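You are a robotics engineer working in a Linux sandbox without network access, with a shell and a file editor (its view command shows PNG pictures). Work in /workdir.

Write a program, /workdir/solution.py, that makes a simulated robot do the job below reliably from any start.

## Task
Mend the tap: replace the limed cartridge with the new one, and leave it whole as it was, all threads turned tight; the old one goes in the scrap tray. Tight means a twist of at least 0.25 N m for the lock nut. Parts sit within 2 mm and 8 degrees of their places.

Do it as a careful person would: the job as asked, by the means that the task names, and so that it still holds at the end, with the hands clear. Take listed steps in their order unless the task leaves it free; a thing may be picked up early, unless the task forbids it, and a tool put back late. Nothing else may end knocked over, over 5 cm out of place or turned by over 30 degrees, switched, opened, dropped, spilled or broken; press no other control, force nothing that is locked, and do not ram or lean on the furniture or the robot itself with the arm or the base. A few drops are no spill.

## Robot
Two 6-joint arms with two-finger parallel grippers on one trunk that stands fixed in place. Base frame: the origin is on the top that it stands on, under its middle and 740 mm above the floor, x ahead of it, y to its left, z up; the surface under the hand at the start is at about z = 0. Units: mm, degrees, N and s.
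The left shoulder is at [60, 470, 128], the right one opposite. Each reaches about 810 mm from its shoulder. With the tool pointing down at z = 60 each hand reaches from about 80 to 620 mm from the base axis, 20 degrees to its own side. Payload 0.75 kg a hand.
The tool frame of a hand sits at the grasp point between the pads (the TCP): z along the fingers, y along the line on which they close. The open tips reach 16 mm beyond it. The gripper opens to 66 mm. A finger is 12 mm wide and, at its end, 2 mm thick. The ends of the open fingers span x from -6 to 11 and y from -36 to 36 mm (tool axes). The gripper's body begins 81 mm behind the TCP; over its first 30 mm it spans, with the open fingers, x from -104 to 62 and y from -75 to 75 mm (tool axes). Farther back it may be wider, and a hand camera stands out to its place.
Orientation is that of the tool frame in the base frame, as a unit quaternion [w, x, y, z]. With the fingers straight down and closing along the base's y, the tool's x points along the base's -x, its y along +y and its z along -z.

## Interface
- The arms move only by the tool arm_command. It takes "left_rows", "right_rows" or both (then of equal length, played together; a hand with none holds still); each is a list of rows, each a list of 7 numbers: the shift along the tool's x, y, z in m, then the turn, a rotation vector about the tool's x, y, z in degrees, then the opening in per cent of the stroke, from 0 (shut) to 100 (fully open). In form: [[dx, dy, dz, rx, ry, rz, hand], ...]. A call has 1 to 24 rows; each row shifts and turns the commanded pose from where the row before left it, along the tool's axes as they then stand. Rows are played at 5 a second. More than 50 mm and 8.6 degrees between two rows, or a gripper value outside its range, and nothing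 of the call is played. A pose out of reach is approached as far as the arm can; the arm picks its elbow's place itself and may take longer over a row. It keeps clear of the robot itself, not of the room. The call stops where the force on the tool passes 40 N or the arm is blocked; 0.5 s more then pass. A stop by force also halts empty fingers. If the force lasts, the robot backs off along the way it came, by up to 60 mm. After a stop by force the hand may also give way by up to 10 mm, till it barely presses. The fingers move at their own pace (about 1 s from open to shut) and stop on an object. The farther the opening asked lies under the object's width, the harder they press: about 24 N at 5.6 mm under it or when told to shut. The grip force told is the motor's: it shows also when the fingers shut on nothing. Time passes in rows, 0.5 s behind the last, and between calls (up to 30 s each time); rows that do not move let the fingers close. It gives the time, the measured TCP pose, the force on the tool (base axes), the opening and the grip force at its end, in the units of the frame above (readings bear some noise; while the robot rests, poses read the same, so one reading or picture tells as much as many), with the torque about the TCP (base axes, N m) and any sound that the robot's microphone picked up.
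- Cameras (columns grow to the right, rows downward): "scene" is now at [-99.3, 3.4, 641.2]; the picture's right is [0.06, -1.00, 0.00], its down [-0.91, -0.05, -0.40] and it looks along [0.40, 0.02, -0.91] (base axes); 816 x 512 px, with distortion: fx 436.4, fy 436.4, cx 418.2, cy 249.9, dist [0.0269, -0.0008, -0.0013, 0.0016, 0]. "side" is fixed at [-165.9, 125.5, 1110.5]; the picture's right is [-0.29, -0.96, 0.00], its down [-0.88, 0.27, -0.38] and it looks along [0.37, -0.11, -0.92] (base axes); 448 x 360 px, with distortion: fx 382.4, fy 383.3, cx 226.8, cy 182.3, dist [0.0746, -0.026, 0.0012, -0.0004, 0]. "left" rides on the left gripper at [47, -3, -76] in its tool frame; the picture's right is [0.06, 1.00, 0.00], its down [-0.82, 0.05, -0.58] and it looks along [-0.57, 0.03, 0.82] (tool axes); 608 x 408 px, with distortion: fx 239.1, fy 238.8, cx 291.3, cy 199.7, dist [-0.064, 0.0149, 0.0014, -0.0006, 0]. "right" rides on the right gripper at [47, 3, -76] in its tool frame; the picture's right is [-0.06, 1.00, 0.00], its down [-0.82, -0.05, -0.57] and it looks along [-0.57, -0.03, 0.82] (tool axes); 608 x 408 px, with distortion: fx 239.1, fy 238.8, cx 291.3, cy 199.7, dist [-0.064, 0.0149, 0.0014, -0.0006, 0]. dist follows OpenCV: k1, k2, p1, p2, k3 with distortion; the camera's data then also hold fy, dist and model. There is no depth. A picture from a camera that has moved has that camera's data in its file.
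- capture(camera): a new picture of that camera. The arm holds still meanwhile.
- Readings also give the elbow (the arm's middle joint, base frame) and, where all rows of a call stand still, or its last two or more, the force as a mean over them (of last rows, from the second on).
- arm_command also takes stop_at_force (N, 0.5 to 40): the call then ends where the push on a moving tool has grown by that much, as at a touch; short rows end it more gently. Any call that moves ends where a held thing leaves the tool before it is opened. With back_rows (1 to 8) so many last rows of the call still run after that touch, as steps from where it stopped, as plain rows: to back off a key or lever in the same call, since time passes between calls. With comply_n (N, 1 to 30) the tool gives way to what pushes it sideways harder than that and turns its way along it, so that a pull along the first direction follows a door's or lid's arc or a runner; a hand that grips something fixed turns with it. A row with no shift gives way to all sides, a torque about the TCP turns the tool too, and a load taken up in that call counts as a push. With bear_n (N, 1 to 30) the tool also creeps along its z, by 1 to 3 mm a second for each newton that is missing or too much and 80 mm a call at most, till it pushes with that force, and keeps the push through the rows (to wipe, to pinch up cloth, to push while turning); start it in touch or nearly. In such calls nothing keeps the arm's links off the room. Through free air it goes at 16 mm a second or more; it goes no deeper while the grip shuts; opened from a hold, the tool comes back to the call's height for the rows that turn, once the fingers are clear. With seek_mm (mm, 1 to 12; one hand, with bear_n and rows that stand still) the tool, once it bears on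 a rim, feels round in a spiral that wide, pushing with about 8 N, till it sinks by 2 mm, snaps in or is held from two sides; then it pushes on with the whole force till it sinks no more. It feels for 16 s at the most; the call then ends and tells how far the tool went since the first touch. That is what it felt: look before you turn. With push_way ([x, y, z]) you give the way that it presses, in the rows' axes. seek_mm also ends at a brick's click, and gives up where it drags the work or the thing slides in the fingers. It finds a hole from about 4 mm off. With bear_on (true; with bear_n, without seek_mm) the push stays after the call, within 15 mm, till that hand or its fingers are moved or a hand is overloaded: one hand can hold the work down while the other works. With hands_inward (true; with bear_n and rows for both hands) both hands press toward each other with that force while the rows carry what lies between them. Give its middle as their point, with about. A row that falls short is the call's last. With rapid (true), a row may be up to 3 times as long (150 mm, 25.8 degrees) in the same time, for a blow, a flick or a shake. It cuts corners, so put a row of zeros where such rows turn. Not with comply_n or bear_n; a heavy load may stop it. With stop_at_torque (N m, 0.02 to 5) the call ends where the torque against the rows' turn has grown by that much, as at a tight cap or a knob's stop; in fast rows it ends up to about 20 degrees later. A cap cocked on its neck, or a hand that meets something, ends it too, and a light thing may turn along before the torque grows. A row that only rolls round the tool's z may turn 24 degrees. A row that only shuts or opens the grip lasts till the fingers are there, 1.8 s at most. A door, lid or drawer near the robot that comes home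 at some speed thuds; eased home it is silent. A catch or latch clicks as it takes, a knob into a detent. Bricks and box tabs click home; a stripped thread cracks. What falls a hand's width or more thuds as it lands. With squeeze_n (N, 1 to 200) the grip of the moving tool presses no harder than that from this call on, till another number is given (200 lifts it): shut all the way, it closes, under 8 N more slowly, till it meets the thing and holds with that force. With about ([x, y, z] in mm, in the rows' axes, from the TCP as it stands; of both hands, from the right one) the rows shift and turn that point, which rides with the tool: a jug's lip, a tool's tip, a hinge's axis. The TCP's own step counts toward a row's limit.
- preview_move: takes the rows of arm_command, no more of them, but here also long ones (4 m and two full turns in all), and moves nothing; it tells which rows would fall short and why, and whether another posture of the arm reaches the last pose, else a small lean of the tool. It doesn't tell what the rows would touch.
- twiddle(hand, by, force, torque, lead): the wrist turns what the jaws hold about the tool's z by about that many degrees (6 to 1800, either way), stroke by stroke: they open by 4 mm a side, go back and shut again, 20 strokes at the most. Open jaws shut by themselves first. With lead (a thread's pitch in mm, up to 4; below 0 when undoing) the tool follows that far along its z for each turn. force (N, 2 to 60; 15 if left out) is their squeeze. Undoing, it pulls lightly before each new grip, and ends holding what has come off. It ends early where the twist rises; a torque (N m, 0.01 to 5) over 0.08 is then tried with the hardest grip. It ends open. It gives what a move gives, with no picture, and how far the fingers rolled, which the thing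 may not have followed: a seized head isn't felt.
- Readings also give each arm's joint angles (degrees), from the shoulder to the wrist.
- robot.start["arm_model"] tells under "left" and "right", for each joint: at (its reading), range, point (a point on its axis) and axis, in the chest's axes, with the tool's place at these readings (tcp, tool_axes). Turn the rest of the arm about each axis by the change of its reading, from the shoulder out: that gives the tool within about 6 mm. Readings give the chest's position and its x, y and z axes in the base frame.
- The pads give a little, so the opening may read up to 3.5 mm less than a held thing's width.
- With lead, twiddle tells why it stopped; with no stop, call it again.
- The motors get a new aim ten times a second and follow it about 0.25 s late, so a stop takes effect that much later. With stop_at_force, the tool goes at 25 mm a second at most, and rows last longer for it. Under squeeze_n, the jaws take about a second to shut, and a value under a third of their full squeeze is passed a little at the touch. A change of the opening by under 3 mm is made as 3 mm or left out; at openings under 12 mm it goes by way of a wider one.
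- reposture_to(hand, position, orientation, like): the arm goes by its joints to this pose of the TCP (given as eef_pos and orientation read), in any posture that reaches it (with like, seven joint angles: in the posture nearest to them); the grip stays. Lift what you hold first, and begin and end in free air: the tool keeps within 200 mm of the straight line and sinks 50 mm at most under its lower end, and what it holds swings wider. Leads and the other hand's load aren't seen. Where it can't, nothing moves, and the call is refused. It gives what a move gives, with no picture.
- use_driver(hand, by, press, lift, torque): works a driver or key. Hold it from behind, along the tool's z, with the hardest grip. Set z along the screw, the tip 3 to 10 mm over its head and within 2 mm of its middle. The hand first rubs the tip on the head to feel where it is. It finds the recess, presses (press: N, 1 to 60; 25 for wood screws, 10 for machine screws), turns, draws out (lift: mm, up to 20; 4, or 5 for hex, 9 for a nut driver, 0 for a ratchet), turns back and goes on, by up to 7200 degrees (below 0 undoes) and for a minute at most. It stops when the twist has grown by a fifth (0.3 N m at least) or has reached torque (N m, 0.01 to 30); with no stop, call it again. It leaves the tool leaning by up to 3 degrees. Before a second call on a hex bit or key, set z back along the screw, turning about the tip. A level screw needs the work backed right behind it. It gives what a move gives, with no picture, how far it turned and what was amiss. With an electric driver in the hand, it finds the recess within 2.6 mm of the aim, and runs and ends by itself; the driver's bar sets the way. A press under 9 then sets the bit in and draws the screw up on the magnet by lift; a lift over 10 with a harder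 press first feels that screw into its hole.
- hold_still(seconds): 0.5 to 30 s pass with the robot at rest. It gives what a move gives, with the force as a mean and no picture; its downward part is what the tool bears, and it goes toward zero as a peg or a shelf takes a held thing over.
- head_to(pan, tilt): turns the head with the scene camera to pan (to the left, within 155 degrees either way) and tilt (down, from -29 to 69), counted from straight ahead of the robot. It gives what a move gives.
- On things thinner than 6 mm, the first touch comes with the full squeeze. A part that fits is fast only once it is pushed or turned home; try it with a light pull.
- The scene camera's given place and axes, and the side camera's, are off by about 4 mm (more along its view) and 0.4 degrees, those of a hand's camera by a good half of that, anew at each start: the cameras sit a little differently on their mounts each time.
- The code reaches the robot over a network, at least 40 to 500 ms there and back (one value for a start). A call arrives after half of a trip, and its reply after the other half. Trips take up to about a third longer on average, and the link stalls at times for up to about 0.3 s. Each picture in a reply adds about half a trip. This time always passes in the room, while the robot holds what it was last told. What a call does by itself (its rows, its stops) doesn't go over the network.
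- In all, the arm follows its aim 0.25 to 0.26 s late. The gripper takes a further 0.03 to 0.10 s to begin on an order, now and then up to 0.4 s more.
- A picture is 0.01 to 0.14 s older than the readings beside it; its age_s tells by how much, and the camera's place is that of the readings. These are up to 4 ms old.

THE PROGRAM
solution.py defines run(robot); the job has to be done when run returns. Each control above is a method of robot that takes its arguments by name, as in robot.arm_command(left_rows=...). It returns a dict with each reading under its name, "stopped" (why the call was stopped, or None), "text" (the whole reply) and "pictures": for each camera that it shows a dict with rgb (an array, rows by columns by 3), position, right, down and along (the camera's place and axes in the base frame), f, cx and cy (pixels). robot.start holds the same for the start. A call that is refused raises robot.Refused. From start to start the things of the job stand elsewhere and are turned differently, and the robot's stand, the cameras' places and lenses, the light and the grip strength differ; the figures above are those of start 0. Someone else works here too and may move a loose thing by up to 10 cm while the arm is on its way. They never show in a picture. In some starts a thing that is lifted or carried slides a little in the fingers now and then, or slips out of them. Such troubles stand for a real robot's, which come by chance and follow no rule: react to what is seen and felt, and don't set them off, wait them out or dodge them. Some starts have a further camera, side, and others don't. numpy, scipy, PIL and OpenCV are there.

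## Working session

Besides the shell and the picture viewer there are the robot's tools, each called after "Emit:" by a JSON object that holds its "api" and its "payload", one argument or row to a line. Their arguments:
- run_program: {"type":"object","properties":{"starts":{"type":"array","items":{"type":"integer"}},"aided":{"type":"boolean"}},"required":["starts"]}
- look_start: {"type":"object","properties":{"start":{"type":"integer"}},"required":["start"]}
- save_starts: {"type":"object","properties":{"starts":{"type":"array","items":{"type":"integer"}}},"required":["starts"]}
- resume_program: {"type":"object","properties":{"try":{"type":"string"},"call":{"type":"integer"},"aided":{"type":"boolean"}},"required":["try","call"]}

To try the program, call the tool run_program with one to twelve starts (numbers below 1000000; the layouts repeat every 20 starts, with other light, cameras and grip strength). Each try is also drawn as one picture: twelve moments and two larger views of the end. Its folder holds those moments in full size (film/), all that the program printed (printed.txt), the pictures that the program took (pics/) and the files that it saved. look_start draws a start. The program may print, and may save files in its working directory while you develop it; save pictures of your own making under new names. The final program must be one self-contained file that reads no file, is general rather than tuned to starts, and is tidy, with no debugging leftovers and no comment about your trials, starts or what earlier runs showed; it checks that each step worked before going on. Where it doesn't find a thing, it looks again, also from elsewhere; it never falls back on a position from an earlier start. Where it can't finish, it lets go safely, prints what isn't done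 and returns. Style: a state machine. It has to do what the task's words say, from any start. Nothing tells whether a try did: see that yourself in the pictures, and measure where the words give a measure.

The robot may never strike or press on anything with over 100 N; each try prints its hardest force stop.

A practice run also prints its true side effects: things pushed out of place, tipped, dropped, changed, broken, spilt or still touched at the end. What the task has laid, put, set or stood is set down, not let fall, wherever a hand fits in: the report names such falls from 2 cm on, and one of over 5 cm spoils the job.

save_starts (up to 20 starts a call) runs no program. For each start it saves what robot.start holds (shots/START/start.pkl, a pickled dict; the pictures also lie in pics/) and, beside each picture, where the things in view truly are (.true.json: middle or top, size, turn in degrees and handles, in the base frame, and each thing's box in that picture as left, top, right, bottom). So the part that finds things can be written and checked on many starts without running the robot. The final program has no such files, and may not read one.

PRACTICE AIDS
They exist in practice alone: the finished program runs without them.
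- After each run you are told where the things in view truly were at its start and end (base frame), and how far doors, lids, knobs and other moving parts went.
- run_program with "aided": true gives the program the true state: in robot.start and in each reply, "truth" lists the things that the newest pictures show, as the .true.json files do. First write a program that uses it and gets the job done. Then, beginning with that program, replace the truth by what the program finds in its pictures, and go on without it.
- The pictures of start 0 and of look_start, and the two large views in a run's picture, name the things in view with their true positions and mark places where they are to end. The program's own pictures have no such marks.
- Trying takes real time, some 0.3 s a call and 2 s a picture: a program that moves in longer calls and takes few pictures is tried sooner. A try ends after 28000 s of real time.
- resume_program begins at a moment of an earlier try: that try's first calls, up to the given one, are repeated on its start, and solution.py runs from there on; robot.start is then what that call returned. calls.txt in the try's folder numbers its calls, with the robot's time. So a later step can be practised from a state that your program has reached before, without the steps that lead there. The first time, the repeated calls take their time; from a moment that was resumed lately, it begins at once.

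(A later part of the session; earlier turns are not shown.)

Emit:
{"api": "run_program", "payload": {
  "starts": [15,16,18,19,11,14,4,22,25,27,29,30],
  "aided": true
}}

```text
start 15: the program ran to its end; ended at 1019 s after 601 calls; force stops 0; side effects: none; picture: runs/048_start15/film.png
truly, at the start (base frame, mm): cartridge middle [189.0, 105.0, 40.0], turned 149.0 degrees; dome cover middle [238.0, 20.0, 95.0], turned -90.0 degrees; tap lever middle [204.0, 20.0, 132.0], turned -90.0 degrees; scrap tray top [206.0, -158.0, 4.0], turned -127.0 degrees; leaflet middle [477.0, 121.0, 133.0], turned -104.0 degrees; scrap tray middle [206.0, -158.0, 15.0], turned -127.0 degrees; airer arm middle [498.0, -320.0, 6.0], turned 6.0 degrees
truly, at the end (base frame, mm): cartridge middle [238.0, 20.0, 93.0], turned -89.0 degrees; dome cover middle [238.0, 21.0, 95.0], turned -95.0 degrees; tap lever middle [204.0, 20.0, 132.0], turned -89.0 degrees; limed cartridge middle [203.0, -156.0, 44.0], turned -100.0 degrees; scrap tray top [206.0, -158.0, 4.0], turned -127.0 degrees; toilet roll middle [418.0, -600.0, 49.0], turned -11.0 degrees; airer arm middle [498.0, -320.0, 6.0], turned 6.0 degrees; scrap tray middle [206.0, -158.0, 15.0], turned -127.0 degrees; leaflet middle [477.0, 121.0, 133.0], turned -104.0 degrees
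The lever is on the table.
Setback: sabotage.
The dome cover is on the table.
The lock nut is on the table.
The pressure ring is on the table.
Setback: sabotage.
The limed cartridge is in the tray.
Setback: sabotage.
Setback: the new cartridge has to be taken anew.
The new cartridge is on the tap.
Setback: sabotage.
The pressure ring is on the tap.
Setback: sabotage.
Setback: the lock nut has to be taken anew.
The lock nut is on the tap.
The dome cover is on the tap.
Setback: sabotage.
The lever is on the tap.
The tap is mended.

start 16: the program ran to its end; ended at 1097 s after 678 calls; force stops 0; side effects: none; picture: runs/048_start16/film.png
truly, at the start (base frame, mm): cartridge middle [303.0, 162.0, 40.0], turned 114.0 degrees; dome cover middle [288.0, 20.0, 95.0], turned -90.0 degrees; tap lever middle [254.0, 20.0, 132.0], turned -90.0 degrees; scrap tray top [208.0, -261.0, 4.0], turned -78.0 degrees; leaflet middle [520.0, -36.0, 133.0], turned -111.0 degrees; scrap tray middle [208.0, -261.0, 15.0], turned -78.0 degrees
truly, at the end (base frame, mm): cartridge middle [288.0, 20.0, 93.0], turned -92.0 degrees; pressure ring middle [288.0, 19.0, 101.0], turned -91.0 degrees; dome cover middle [399.0, 222.0, 19.0], turned -90.0 degrees; tap lever middle [146.0, 176.0, 17.0], turned -100.0 degrees; lock nut middle [287.0, 38.0, 122.0], turned -41.0 degrees; limed cartridge middle [204.0, -258.0, 44.0], turned -118.0 degrees; scrap tray top [208.0, -261.0, 4.0], turned -78.0 degrees; toilet roll middle [468.0, -600.0, 49.0], turned -11.0 degrees; scrap tray middle [208.0, -261.0, 15.0], turned -78.0 degrees; airer arm middle [548.0, -320.0, 6.0], turned 6.0 degrees
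Setback: sabotage.
The lever is on the table.
The dome cover is on the table.
Setback: sabotage.
The lock nut is on the table.
Setback: sabotage.
The pressure ring is on the table.
Setback: sabotage.
The limed cartridge is in the tray.
Setback: the new cartridge is not in its place.
Setback: sabotage.
The new cartridge is on the tap.
Setback: the pressure ring is no longer where it was.
Setback: sabotage.
Setback: the fingers missed the pressure ring.
The pressure ring is on the tap.
Setback: the lock nut slipped.
Setback: the lock nut is not to be found.
Setback: the lock nut is not to be found.
Setback: the lock nut is not to be found.
Setback: the lock nut is not to be found.
Setback: the lock nut is not to be found.
Setback: the lock nut is not to be found.
Not done: lock nut to the tap, dome cover to the tap, lever to the tap.

start 18: the program ran to its end; ended at 947 s after 543 calls; force stops 0; side effects: none; picture: runs/048_start18/film.png
truly, at the start (base frame, mm): cartridge middle [312.0, 359.0, 40.0], turned -54.0 degrees; dome cover middle [288.0, 220.0, 95.0], turned -90.0 degrees; tap lever middle [254.0, 220.0, 132.0], turned -90.0 degrees; scrap tray top [284.0, -93.0, 4.0], turned -127.0 degrees; toilet roll middle [468.0, -400.0, 49.0], turned -11.0 degrees; leaflet middle [545.0, 284.0, 133.0], turned -75.0 degrees
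truly, at the end (base frame, mm): cartridge middle [288.0, 220.0, 93.0], turned -93.0 degrees; dome cover middle [288.0, 220.0, 95.0], turned -83.0 degrees; tap lever middle [254.0, 220.0, 133.0], turned -90.0 degrees; limed cartridge middle [286.0, -95.0, 44.0], turned -90.0 degrees; scrap tray top [284.0, -93.0, 4.0], turned -127.0 degrees; toilet roll middle [468.0, -400.0, 49.0], turned -11.0 degrees; leaflet middle [545.0, 284.0, 133.0], turned -75.0 degrees
Setback: something lies where the lever was to stand.
Setback: something lies where the lever was to stand.
The lever is on the table.
Setback: sabotage.
The dome cover is on the table.
The lock nut is on the table.
The pressure ring is on the table.
Setback: sabotage.
The limed cartridge is in the tray.
The new cartridge is on the tap.
The pressure ring is on the tap.
The lock nut is on the tap.
Setback: sabotage.
Setback: the dome cover has to be taken anew.
The dome cover is on the tap.
The lever is on the tap.
The tap is mended.

start 19: the program ran to its end; ended at 947 s after 479 calls; force stops 0; side effects: none; picture: runs/048_start19/film.png
truly, at the start (base frame, mm): cartridge middle [216.0, 109.0, 40.0], turned -117.0 degrees; dome cover middle [288.0, 20.0, 95.0], turned -90.0 degrees; tap lever middle [254.0, 20.0, 132.0], turned -90.0 degrees; scrap tray top [174.0, -204.0, 4.0], turned -102.0 degrees; scrap tray middle [174.0, -204.0, 15.0], turned -102.0 degrees; leaflet middle [571.0, 116.0, 133.0], turned -86.0 degrees; airer arm middle [548.0, -320.0, 6.0], turned 6.0 degrees
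truly, at the end (base frame, mm): cartridge middle [28.0, 78.0, 17.0], turned -156.0 degrees; pressure ring middle [122.0, 186.0, 5.0], turned -89.0 degrees; dome cover middle [204.0, 234.0, 19.0], turned -90.0 degrees; tap lever middle [354.0, 188.0, 17.0], turned -90.0 degrees; lock nut middle [299.0, 284.0, 15.0], turned -38.0 degrees; limed cartridge middle [179.0, -215.0, 44.0], turned -88.0 degrees; scrap tray top [174.0, -203.0, 4.0], turned -102.0 degrees; toilet roll middle [468.0, -600.0, 49.0], turned -11.0 degrees; airer arm middle [548.0, -320.0, 6.0], turned 6.0 degrees; scrap tray middle [174.0, -203.0, 15.0], turned -102.0 degrees
The lever is on the table.
The dome cover is on the table.
The lock nut is on the table.
The pressure ring is on the table.
The limed cartridge is in the tray.
Setback: sabotage.
Setback: the new cartridge is not to be found.
Setback: the new cartridge is not to be found.
Setback: the new cartridge is not to be found.
Setback: the new cartridge is not to be found.
Setback: the hand was stopped on its way.
Setback: the new cartridge is not to be found.
Not done: new cartridge to the tap, pressure ring to the tap, lock nut to the tap, dome cover to the tap, lever to the tap.

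start 11: the program ran to its end; ended at 908 s after 538 calls; force stops 0; side effects: none; picture: runs/048_start11/film.png
truly, at the start (base frame, mm): cartridge middle [344.0, 105.0, 40.0], turned -157.0 degrees; dome cover middle [338.0, 20.0, 95.0], turned -90.0 degrees; tap lever middle [304.0, 20.0, 132.0], turned -90.0 degrees; scrap tray top [277.0, -183.0, 4.0], turned -122.0 degrees; scrap tray middle [277.0, -183.0, 15.0], turned -122.0 degrees; leaflet middle [545.0, 4.0, 133.0], turned -72.0 degrees
truly, at the end (base frame, mm): cartridge middle [338.0, 20.0, 93.0], turned -90.0 degrees; dome cover middle [338.0, 21.0, 95.0], turned -90.0 degrees; tap lever middle [304.0, 20.0, 132.0], turned -90.0 degrees; limed cartridge middle [277.0, -184.0, 44.0], turned -90.0 degrees; scrap tray top [277.0, -183.0, 4.0], turned -122.0 degrees; toilet roll middle [518.0, -600.0, 49.0], turned -11.0 degrees; scrap tray middle [277.0, -183.0, 15.0], turned -122.0 degrees; airer arm middle [598.0, -320.0, 6.0], turned 6.0 degrees
Setback: something lies where the lever was to stand.
Setback: something lies where the lever was to stand.
The lever is on the table.
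The dome cover is on the table.
The lock nut is on the table.
The pressure ring is on the table.
The limed cartridge is in the tray.
Setback: sabotage.
The new cartridge is on the tap.
The pressure ring is on the tap.
Setback: sabotage.
The lock nut is on the tap.
The dome cover is on the tap.
The lever is on the tap.
The tap is mended.

start 14: the program ran to its end; ended at 798 s after 445 calls; force stops 0; side effects: none; picture: runs/048_start14/film.png
truly, at the start (base frame, mm): cartridge middle [400.0, 49.0, 40.0], turned -55.0 degrees; dome cover middle [338.0, 170.0, 95.0], turned -90.0 degrees; tap lever middle [304.0, 170.0, 132.0], turned -90.0 degrees; scrap tray top [207.0, -9.0, 4.0], turned -116.0 degrees; leaflet middle [589.0, 233.0, 133.0], turned -97.0 degrees; toilet roll middle [518.0, -450.0, 49.0], turned -11.0 degrees
truly, at the end (base frame, mm): cartridge middle [338.0, 170.0, 93.0], turned -91.0 degrees; dome cover middle [337.0, 170.0, 95.0], turned -90.0 degrees; tap lever middle [304.0, 171.0, 132.0], turned -91.0 degrees; limed cartridge middle [207.0, -4.0, 44.0], turned -89.0 degrees; scrap tray top [207.0, -9.0, 4.0], turned -116.0 degrees; toilet roll middle [518.0, -450.0, 49.0], turned -11.0 degrees; leaflet middle [589.0, 233.0, 133.0], turned -97.0 degrees
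The lever is on the table.
The dome cover is on the table.
The lock nut is on the table.
Setback: sabotage.
The pressure ring is on the table.
The limed cartridge is in the tray.
The new cartridge is on the tap.
Setback: sabotage.
The pressure ring is on the tap.
The lock nut is on the tap.
The dome cover is on the tap.
The lever is on the tap.
The tap is mended.

start 4: the program ran to its end; ended at 230 s after 111 calls; force stops 0; side effects: none; picture: runs/048_start4/film.png
truly, at the start (base frame, mm): cartridge middle [414.0, 127.0, 40.0], turned 58.0 degrees; dome cover middle [338.0, 20.0, 95.0], turned -90.0 degrees; tap lever middle [304.0, 20.0, 132.0], turned -90.0 degrees; scrap tray top [236.0, -158.0, 4.0], turned -121.0 degrees; scrap tray middle [236.0, -158.0, 15.0], turned -121.0 degrees; leaflet middle [606.0, 2.0, 133.0], turned -101.0 degrees
truly, at the end (base frame, mm): cartridge middle [414.0, 127.0, 40.0], turned 58.0 degrees; dome cover middle [159.0, -16.0, 19.0], turned -90.0 degrees; tap lever middle [244.0, 161.0, 17.0], turned -88.0 degrees; lock nut middle [338.0, 20.0, 93.0], turned -90.0 degrees; limed cartridge middle [338.0, 20.0, 93.0], turned -90.0 degrees; scrap tray top [236.0, -158.0, 4.0], turned -121.0 degrees; scrap tray middle [236.0, -158.0, 15.0], turned -121.0 degrees; toilet roll middle [518.0, -600.0, 49.0], turned -11.0 degrees; airer arm middle [598.0, -320.0, 6.0], turned 6.0 degrees; leaflet middle [606.0, 2.0, 133.0], turned -101.0 degrees
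The lever is on the table.
Setback: something lies where the dome cover was to stand.
Setback: something lies where the dome cover was to stand.
Setback: something lies where the dome cover was to stand.
Setback: something lies where the dome cover was to stand.
Setback: something lies where the dome cover was to stand.
Setback: something lies where the dome cover was to stand.
Setback: something lies where the dome cover was to stand.
Not done: dome cover to the table, lock nut to the table, pressure ring to the table, limed cartridge to the tray, new cartridge to the tap, pressure ring to the tap, lock nut to the tap, dome cover to the tap, lever to the tap.
Setback: something lies where the dome cover was to stand.

start 22: the program ran to its end; ended at 798 s after 346 calls; force stops 0; side effects: none; picture: runs/048_start22/film.png
truly, at the start (base frame, mm): cartridge middle [270.0, 116.0, 40.0], turned -53.0 degrees; dome cover middle [388.0, 70.0, 95.0], turned -90.0 degrees; tap lever middle [354.0, 70.0, 132.0], turned -90.0 degrees; scrap tray top [255.0, -80.0, 4.0], turned -121.0 degrees; scrap tray middle [255.0, -80.0, 15.0], turned -121.0 degrees; leaflet middle [635.0, 14.0, 133.0], turned -91.0 degrees
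truly, at the end (base frame, mm): cartridge middle [270.0, 116.0, 40.0], turned -53.0 degrees; pressure ring middle [303.0, 309.0, 5.0], turned -91.0 degrees; dome cover middle [159.0, 190.0, 19.0], turned -90.0 degrees; tap lever middle [392.0, 237.0, 17.0], turned -90.0 degrees; lock nut middle [457.0, 322.0, 15.0], turned -34.0 degrees; limed cartridge middle [206.0, 18.0, 26.0], turned -21.0 degrees; scrap tray top [256.0, -81.0, 4.0], turned -122.0 degrees; toilet roll middle [568.0, -550.0, 49.0], turned -11.0 degrees
The lever is on the table.
Setback: something lies where the dome cover was to stand.
Setback: something lies where the dome cover was to stand.
Setback: the dome cover slipped.
The dome cover is on the table.
The lock nut is on the table.
The pressure ring is on the table.
Setback: sabotage.
Setback: the limed cartridge is no longer where it was.
Setback: the limed cartridge is out of reach.
Setback: the limed cartridge is no longer where it was.
Setback: the limed cartridge is not to be found.
Setback: the limed cartridge is no longer where it was.
Setback: the limed cartridge is not to be found.
Not done: limed cartridge to the tray, new cartridge to the tap, pressure ring to the tap, lock nut to the tap, dome cover to the tap, lever to the tap.

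start 25: the program ran to its end; ended at 172 s after 102 calls; force stops 0; side effects: none; picture: runs/048_start25/film.png
truly, at the start (base frame, mm): cartridge middle [145.0, 218.0, 40.0], turned 123.0 degrees; dome cover middle [238.0, 170.0, 95.0], turned -90.0 degrees; tap lever middle [204.0, 170.0, 132.0], turned -90.0 degrees; scrap tray top [151.0, -110.0, 4.0], turned -93.0 degrees; toilet roll middle [418.0, -450.0, 49.0], turned -11.0 degrees; leaflet middle [468.0, 186.0, 133.0], turned -97.0 degrees
truly, at the end (base frame, mm): cartridge middle [145.0, 218.0, 40.0], turned 123.0 degrees; dome cover middle [278.0, -36.0, 19.0], turned -90.0 degrees; tap lever middle [184.0, 35.0, 17.0], turned -86.0 degrees; lock nut middle [238.0, 170.0, 93.0], turned -90.0 degrees; limed cartridge middle [238.0, 170.0, 93.0], turned -90.0 degrees; scrap tray top [151.0, -110.0, 4.0], turned -93.0 degrees; scrap tray middle [151.0, -110.0, 15.0], turned -93.0 degrees; toilet roll middle [418.0, -450.0, 49.0], turned -11.0 degrees; leaflet middle [468.0, 186.0, 133.0], turned -97.0 degrees; airer arm middle [498.0, -170.0, 6.0], turned 6.0 degrees
Setback: something lies where the lever was to stand.
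The lever is on the table.
Setback: something lies where the dome cover was to stand.
Setback: something lies where the dome cover was to stand.
Setback: something lies where the dome cover was to stand.
Setback: there is no room for the dome cover.
Setback: there is no room for the dome cover.
Setback: there is no room for the dome cover.
Setback: there is no room for the dome cover.
Not done: dome cover to the table, lock nut to the table, pressure ring to the table, limed cartridge to the tray, new cartridge to the tap, pressure ring to the tap, lock nut to the tap, dome cover to the tap, lever to the tap.
Setback: there is no room for the dome cover.

start 27: the program ran to its end; ended at 178 s after 97 calls; force stops 0; side effects: none; picture: runs/048_start27/film.png
truly, at the start (base frame, mm): cartridge middle [195.0, 272.0, 40.0], turned -146.0 degrees; dome cover middle [288.0, 120.0, 95.0], turned -90.0 degrees; tap lever middle [254.0, 120.0, 132.0], turned -90.0 degrees; scrap tray top [219.0, -97.0, 4.0], turned -109.0 degrees; toilet roll middle [468.0, -500.0, 49.0], turned -11.0 degrees; leaflet middle [523.0, 124.0, 133.0], turned -98.0 degrees
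truly, at the end (base frame, mm): cartridge middle [195.0, 272.0, 40.0], turned -146.0 degrees; dome cover middle [331.0, -3.0, 19.0], turned -91.0 degrees; tap lever middle [340.0, 263.0, 17.0], turned -90.0 degrees; lock nut middle [288.0, 120.0, 93.0], turned -90.0 degrees; limed cartridge middle [288.0, 120.0, 93.0], turned -90.0 degrees; scrap tray top [219.0, -97.0, 4.0], turned -109.0 degrees; scrap tray middle [219.0, -97.0, 15.0], turned -109.0 degrees; leaflet middle [523.0, 124.0, 133.0], turned -98.0 degrees; toilet roll middle [468.0, -500.0, 49.0], turned -11.0 degrees; airer arm middle [548.0, -220.0, 6.0], turned 6.0 degrees
The lever is on the table.
Setback: something lies where the dome cover was to stand.
Setback: something lies where the dome cover was to stand.
Setback: something lies where the dome cover was to stand.
Setback: something lies where the dome cover was to stand.
Setback: something lies where the dome cover was to stand.
Setback: there is no room for the dome cover.
Setback: there is no room for the dome cover.
Not done: dome cover to the table, lock nut to the table, pressure ring to the table, limed cartridge to the tray, new cartridge to the tap, pressure ring to the tap, lock nut to the tap, dome cover to the tap, lever to the tap.
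Setback: there is no room for the dome cover.

start 29: the program ran to its end; ended at 862 s after 526 calls; force stops 0; side effects: none; picture: runs/048_start29/film.png
truly, at the start (base frame, mm): cartridge middle [340.0, 116.0, 40.0], turned 75.0 degrees; dome cover middle [238.0, 170.0, 95.0], turned -90.0 degrees; tap lever middle [204.0, 170.0, 132.0], turned -90.0 degrees; scrap tray top [231.0, -19.0, 4.0], turned -109.0 degrees; toilet roll middle [418.0, -450.0, 49.0], turned -11.0 degrees; leaflet middle [529.0, 116.0, 133.0], turned -87.0 degrees
truly, at the end (base frame, mm): cartridge middle [238.0, 170.0, 93.0], turned -91.0 degrees; dome cover middle [237.0, 170.0, 95.0], turned -84.0 degrees; tap lever middle [204.0, 171.0, 132.0], turned -91.0 degrees; limed cartridge middle [234.0, -19.0, 44.0], turned -90.0 degrees; scrap tray top [231.0, -19.0, 4.0], turned -109.0 degrees; toilet roll middle [418.0, -450.0, 49.0], turned -11.0 degrees
The lever is on the table.
The dome cover is on the table.
The lock nut is on the table.
The pressure ring is on the table.
Setback: sabotage.
The limed cartridge is in the tray.
The new cartridge is on the tap.
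Setback: sabotage.
The pressure ring is on the tap.
The lock nut is on the tap.
Setback: sabotage.
Setback: the dome cover has to be taken anew.
The dome cover is on the tap.
The lever is on the tap.
The tap is mended.

start 30: the program ran to its end; ended at 899 s after 487 calls; force stops 0; side effects: none; picture: runs/048_start30/film.png
truly, at the start (base frame, mm): cartridge middle [240.0, 143.0, 40.0], turned 48.0 degrees; dome cover middle [338.0, 170.0, 95.0], turned -90.0 degrees; tap lever middle [304.0, 170.0, 132.0], turned -90.0 degrees; scrap tray top [167.0, -73.0, 4.0], turned -87.0 degrees; toilet roll middle [518.0, -450.0, 49.0], turned -11.0 degrees; leaflet middle [567.0, 106.0, 133.0], turned -86.0 degrees
truly, at the end (base frame, mm): cartridge middle [338.0, 170.0, 93.0], turned -91.0 degrees; dome cover middle [338.0, 170.0, 95.0], turned -90.0 degrees; tap lever middle [304.0, 170.0, 132.0], turned -91.0 degrees; limed cartridge middle [167.0, -72.0, 44.0], turned -91.0 degrees; scrap tray top [167.0, -73.0, 4.0], turned -87.0 degrees; toilet roll middle [518.0, -450.0, 49.0], turned -11.0 degrees
Setback: sabotage.
The lever is on the table.
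The dome cover is on the table.
The lock nut is on the table.
Setback: sabotage.
The pressure ring is on the table.
The limed cartridge is in the tray.
Setback: the new cartridge has to be taken anew.
The new cartridge is on the tap.
Setback: sabotage.
The pressure ring is on the tap.
The lock nut is on the tap.
The dome cover is on the tap.
The lever is on the tap.
The tap is mended.
```

```bash
cd /workdir && ls && wc -l src/*.py && cat lg.sh && cat build.py
```

```text
__pycache__
build.py
cams.pkl
dev.py
dev_old.py
e2.py
e3.py
e4.py
e5.py
ed1.py
fingers.pkl
header.txt
lg.sh
lib0.py
meas.pkl
meas2.pkl
mkplan.py
mont.py
pics
plan.txt
plot.py
runs
shots
solution.py
src
src_old
src_v2
src_v3
src_v4
start0
sv.py
t1.py
t10.py
t11.py
t12.py
t13.py
t14.py
t15.py
t16.py
t17.py
t18.py
t19.py
t2.py
t20.py
t21.py
t22.py
t23.py
t24.py
t25.py
t26.py
t27.py
t28.py
t29.py
t3.py
t30.py
t31.py
t32.py
t33.py
t34.py
t35.py
t4.py
t5.py
t6.py
t7.py
t8.py
t9.py
tail_dev.py
v
vis.py
x1.py
x2.py
x3.py
x4.py
x_drop.py
x_hyst.py
x_press.py
x_sab.py
x_tmp.py
  140 src/a_geom.py
  196 src/b_view.py
  281 src/c_hand.py
  279 src/d_parts.py
  150 src/e_table.py
  639 src/f_job.py
 1685 total
#!/bin/bash
# lg.sh run start [pattern-from] [lines]: brief log
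if [ -z "$2" ]; then for f in /workdir/runs/$1_*/out.txt; do echo "## $f"; grep -a '^==\|^!!' $f | sed 's/== //g;s/(call //g;s/, t=.*//;s/pressure //;s/ cover//;s/lock //;s/ cartridge//;s/TROUBLE Trouble//' | cut -c1-90 | tr '\n' ';' ; echo; done
else awk -v p="$3" '$0 ~ p {f=1} f' /workdir/runs/$1_start$2/out.txt | head -${4:-60} | cut -c1-${5:-175}; fi
"""build.py final | dev [checkpoint] [extra.py]"""
import sys,glob,os
src=open('/workdir/header.txt').read()+''.join(open(f).read() for f in sorted(glob.glob('/workdir/src/*.py')))
if sys.argv[1]=='dev':
    ck=os.path.abspath(sys.argv[2]) if len(sys.argv)>2 and sys.argv[2]!='-' else None
    src+=open('/workdir/tail_dev.py').read()+f'RESUME = {ck!r}\n'
    if len(sys.argv)>3: src+=open(sys.argv[3]).read()
compile(src,'solution.py','exec')
open('/workdir/solution.py','w').write(src)
```

```bash
cd /workdir && cat header.txt src/a_geom.py && ls src
```

```text
"""Mend the tap: take it apart, scrap the limed cartridge, put the new one in and build the tap up again."""
import itertools
import math
from dataclasses import dataclass

import cv2
import numpy as np
from scipy.ndimage import gaussian_filter1d, map_coordinates
from scipy.optimize import least_squares
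from scipy.spatial.transform import Rotation

# ---------------------------------------------------------------- geometry (mm, degrees)

UP = np.array([0.0, 0.0, 1.0])
inv = np.linalg.inv
norm = np.linalg.norm


def rot(vector):
    """Rotation matrix of a rotation vector."""
    return cv2.Rodrigues(np.radians(np.asarray(vector, float)))[0]


def rotvec(matrix):
    return Rotation.from_matrix(matrix).as_rotvec(degrees=True)


def frame(position=(0, 0, 0), axes=None):
    pose = np.eye(4)
    pose[:3, 3] = position
    if axes is not None:
        pose[:3, :3] = axes
    return pose


def nudge(six):
    """The pose of a shift and a rotation vector."""
    return frame(six[:3], rot(six[3:6]))


def apply(pose, points):
    return np.asarray(points, float) @ pose[:3, :3].T + pose[:3, 3]


def squared_up(matrix):
    u, _, v = np.linalg.svd(matrix)
    return u @ v


def wrap(angle):
    return (angle + 180.0) % 360.0 - 180.0


def heading(vector):
    return math.degrees(math.atan2(vector[1], vector[0]))


def unit(angle):
    return np.array([math.cos(math.radians(angle)), math.sin(math.radians(angle)), 0.0])


def pointing_down(position, yaw, lean=0.0):
    """Tool pose with the fingers down; at yaw 0 the hand camera is on the robot's side."""
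    return frame(position, rot([0, 0, yaw]) @ np.diag([-1.0, 1.0, -1.0]) @ rot([0, lean, 0]))


def yaw_of(pose):
    return wrap(heading(pose[:3, 1]) - 90.0)


def shifted(pose, by):
    return frame(by) @ pose


def at_height(pose, z):
    return shifted(pose, [0, 0, z - pose[2, 3]])


def turned(position, yaw):
    return frame(position, rot([0, 0, yaw]))


def levelled(pose):
    return turned(pose[:3, 3], yaw_of(pose))


def tilt_of(pose):
    return math.degrees(math.acos(min(1.0, abs(pose[2, 2]))))


def turn_between(pose, other):
    return norm(rotvec(pose[:3, :3].T @ other[:3, :3]))


def circle(radius, z, count=48):
    angle = np.linspace(0, 2 * np.pi, count, endpoint=False)
    return np.c_[radius * np.cos(angle), radius * np.sin(angle), np.full(count, float(z))]


class Kinematics:
    """The six joints of one arm, from the robot's arm model."""

    def __init__(self, model, chest):
        self.used = [i for i, axis in enumerate(model["axis"]) if any(axis)]
        self.at = np.array(model["at"])[self.used]
        self.limits = np.array(model["range"])[self.used]
        self.points = np.array(model["point"])[self.used] + chest
        axes = np.array(model["axis"])[self.used]
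        self.axes = axes / norm(axes, axis=1)[:, None]
        self.tool = frame(np.array(model["tcp"]) + chest, squared_up(np.array(model["tool_axes"]).T))
        self.shoulder = self.points[1]

    def chain(self, q):
        """The tool's pose, and each joint's place and axis."""
        pose, points, axes = np.eye(4), [], []
        for point, axis, angle in zip(self.points, self.axes, q - self.at):
            points.append(apply(pose, point))
            axes.append(pose[:3, :3] @ axis)
            turn = rot(axis * angle)
            pose = pose @ frame(point - turn @ point, turn)
        return pose @ self.tool, np.array(points), np.array(axes)

    def pose(self, q):
        return self.chain(q)[0]

    def linear(self, q, goal):
        """The Jacobian at q and what is left to the goal."""
        pose, points, axes = self.chain(q)
        jacobian = np.vstack([np.radians(np.cross(axes, pose[:3, 3] - points)).T, axes.T])
        return jacobian, np.r_[goal[:3, 3] - pose[:3, 3], rotvec(goal[:3, :3] @ pose[:3, :3].T)]

    def solve(self, goal, q):
        """Joint angles near q that reach the goal, or None."""
        for _ in range(40):
            jacobian, left = self.linear(q, goal)
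            if norm(left) < 0.005:
                inside = np.all(q > self.limits[:, 0] + 1) and np.all(q < self.limits[:, 1] - 1)
                return q if inside else None
            step = np.linalg.solve(jacobian.T @ jacobian + 1e-4 * np.eye(6), jacobian.T @ left)
            q = q + step * min(1.0, 20.0 / np.abs(step).max())
        return None
a_geom.py
b_view.py
c_hand.py
d_parts.py
e_table.py
f_job.py
```

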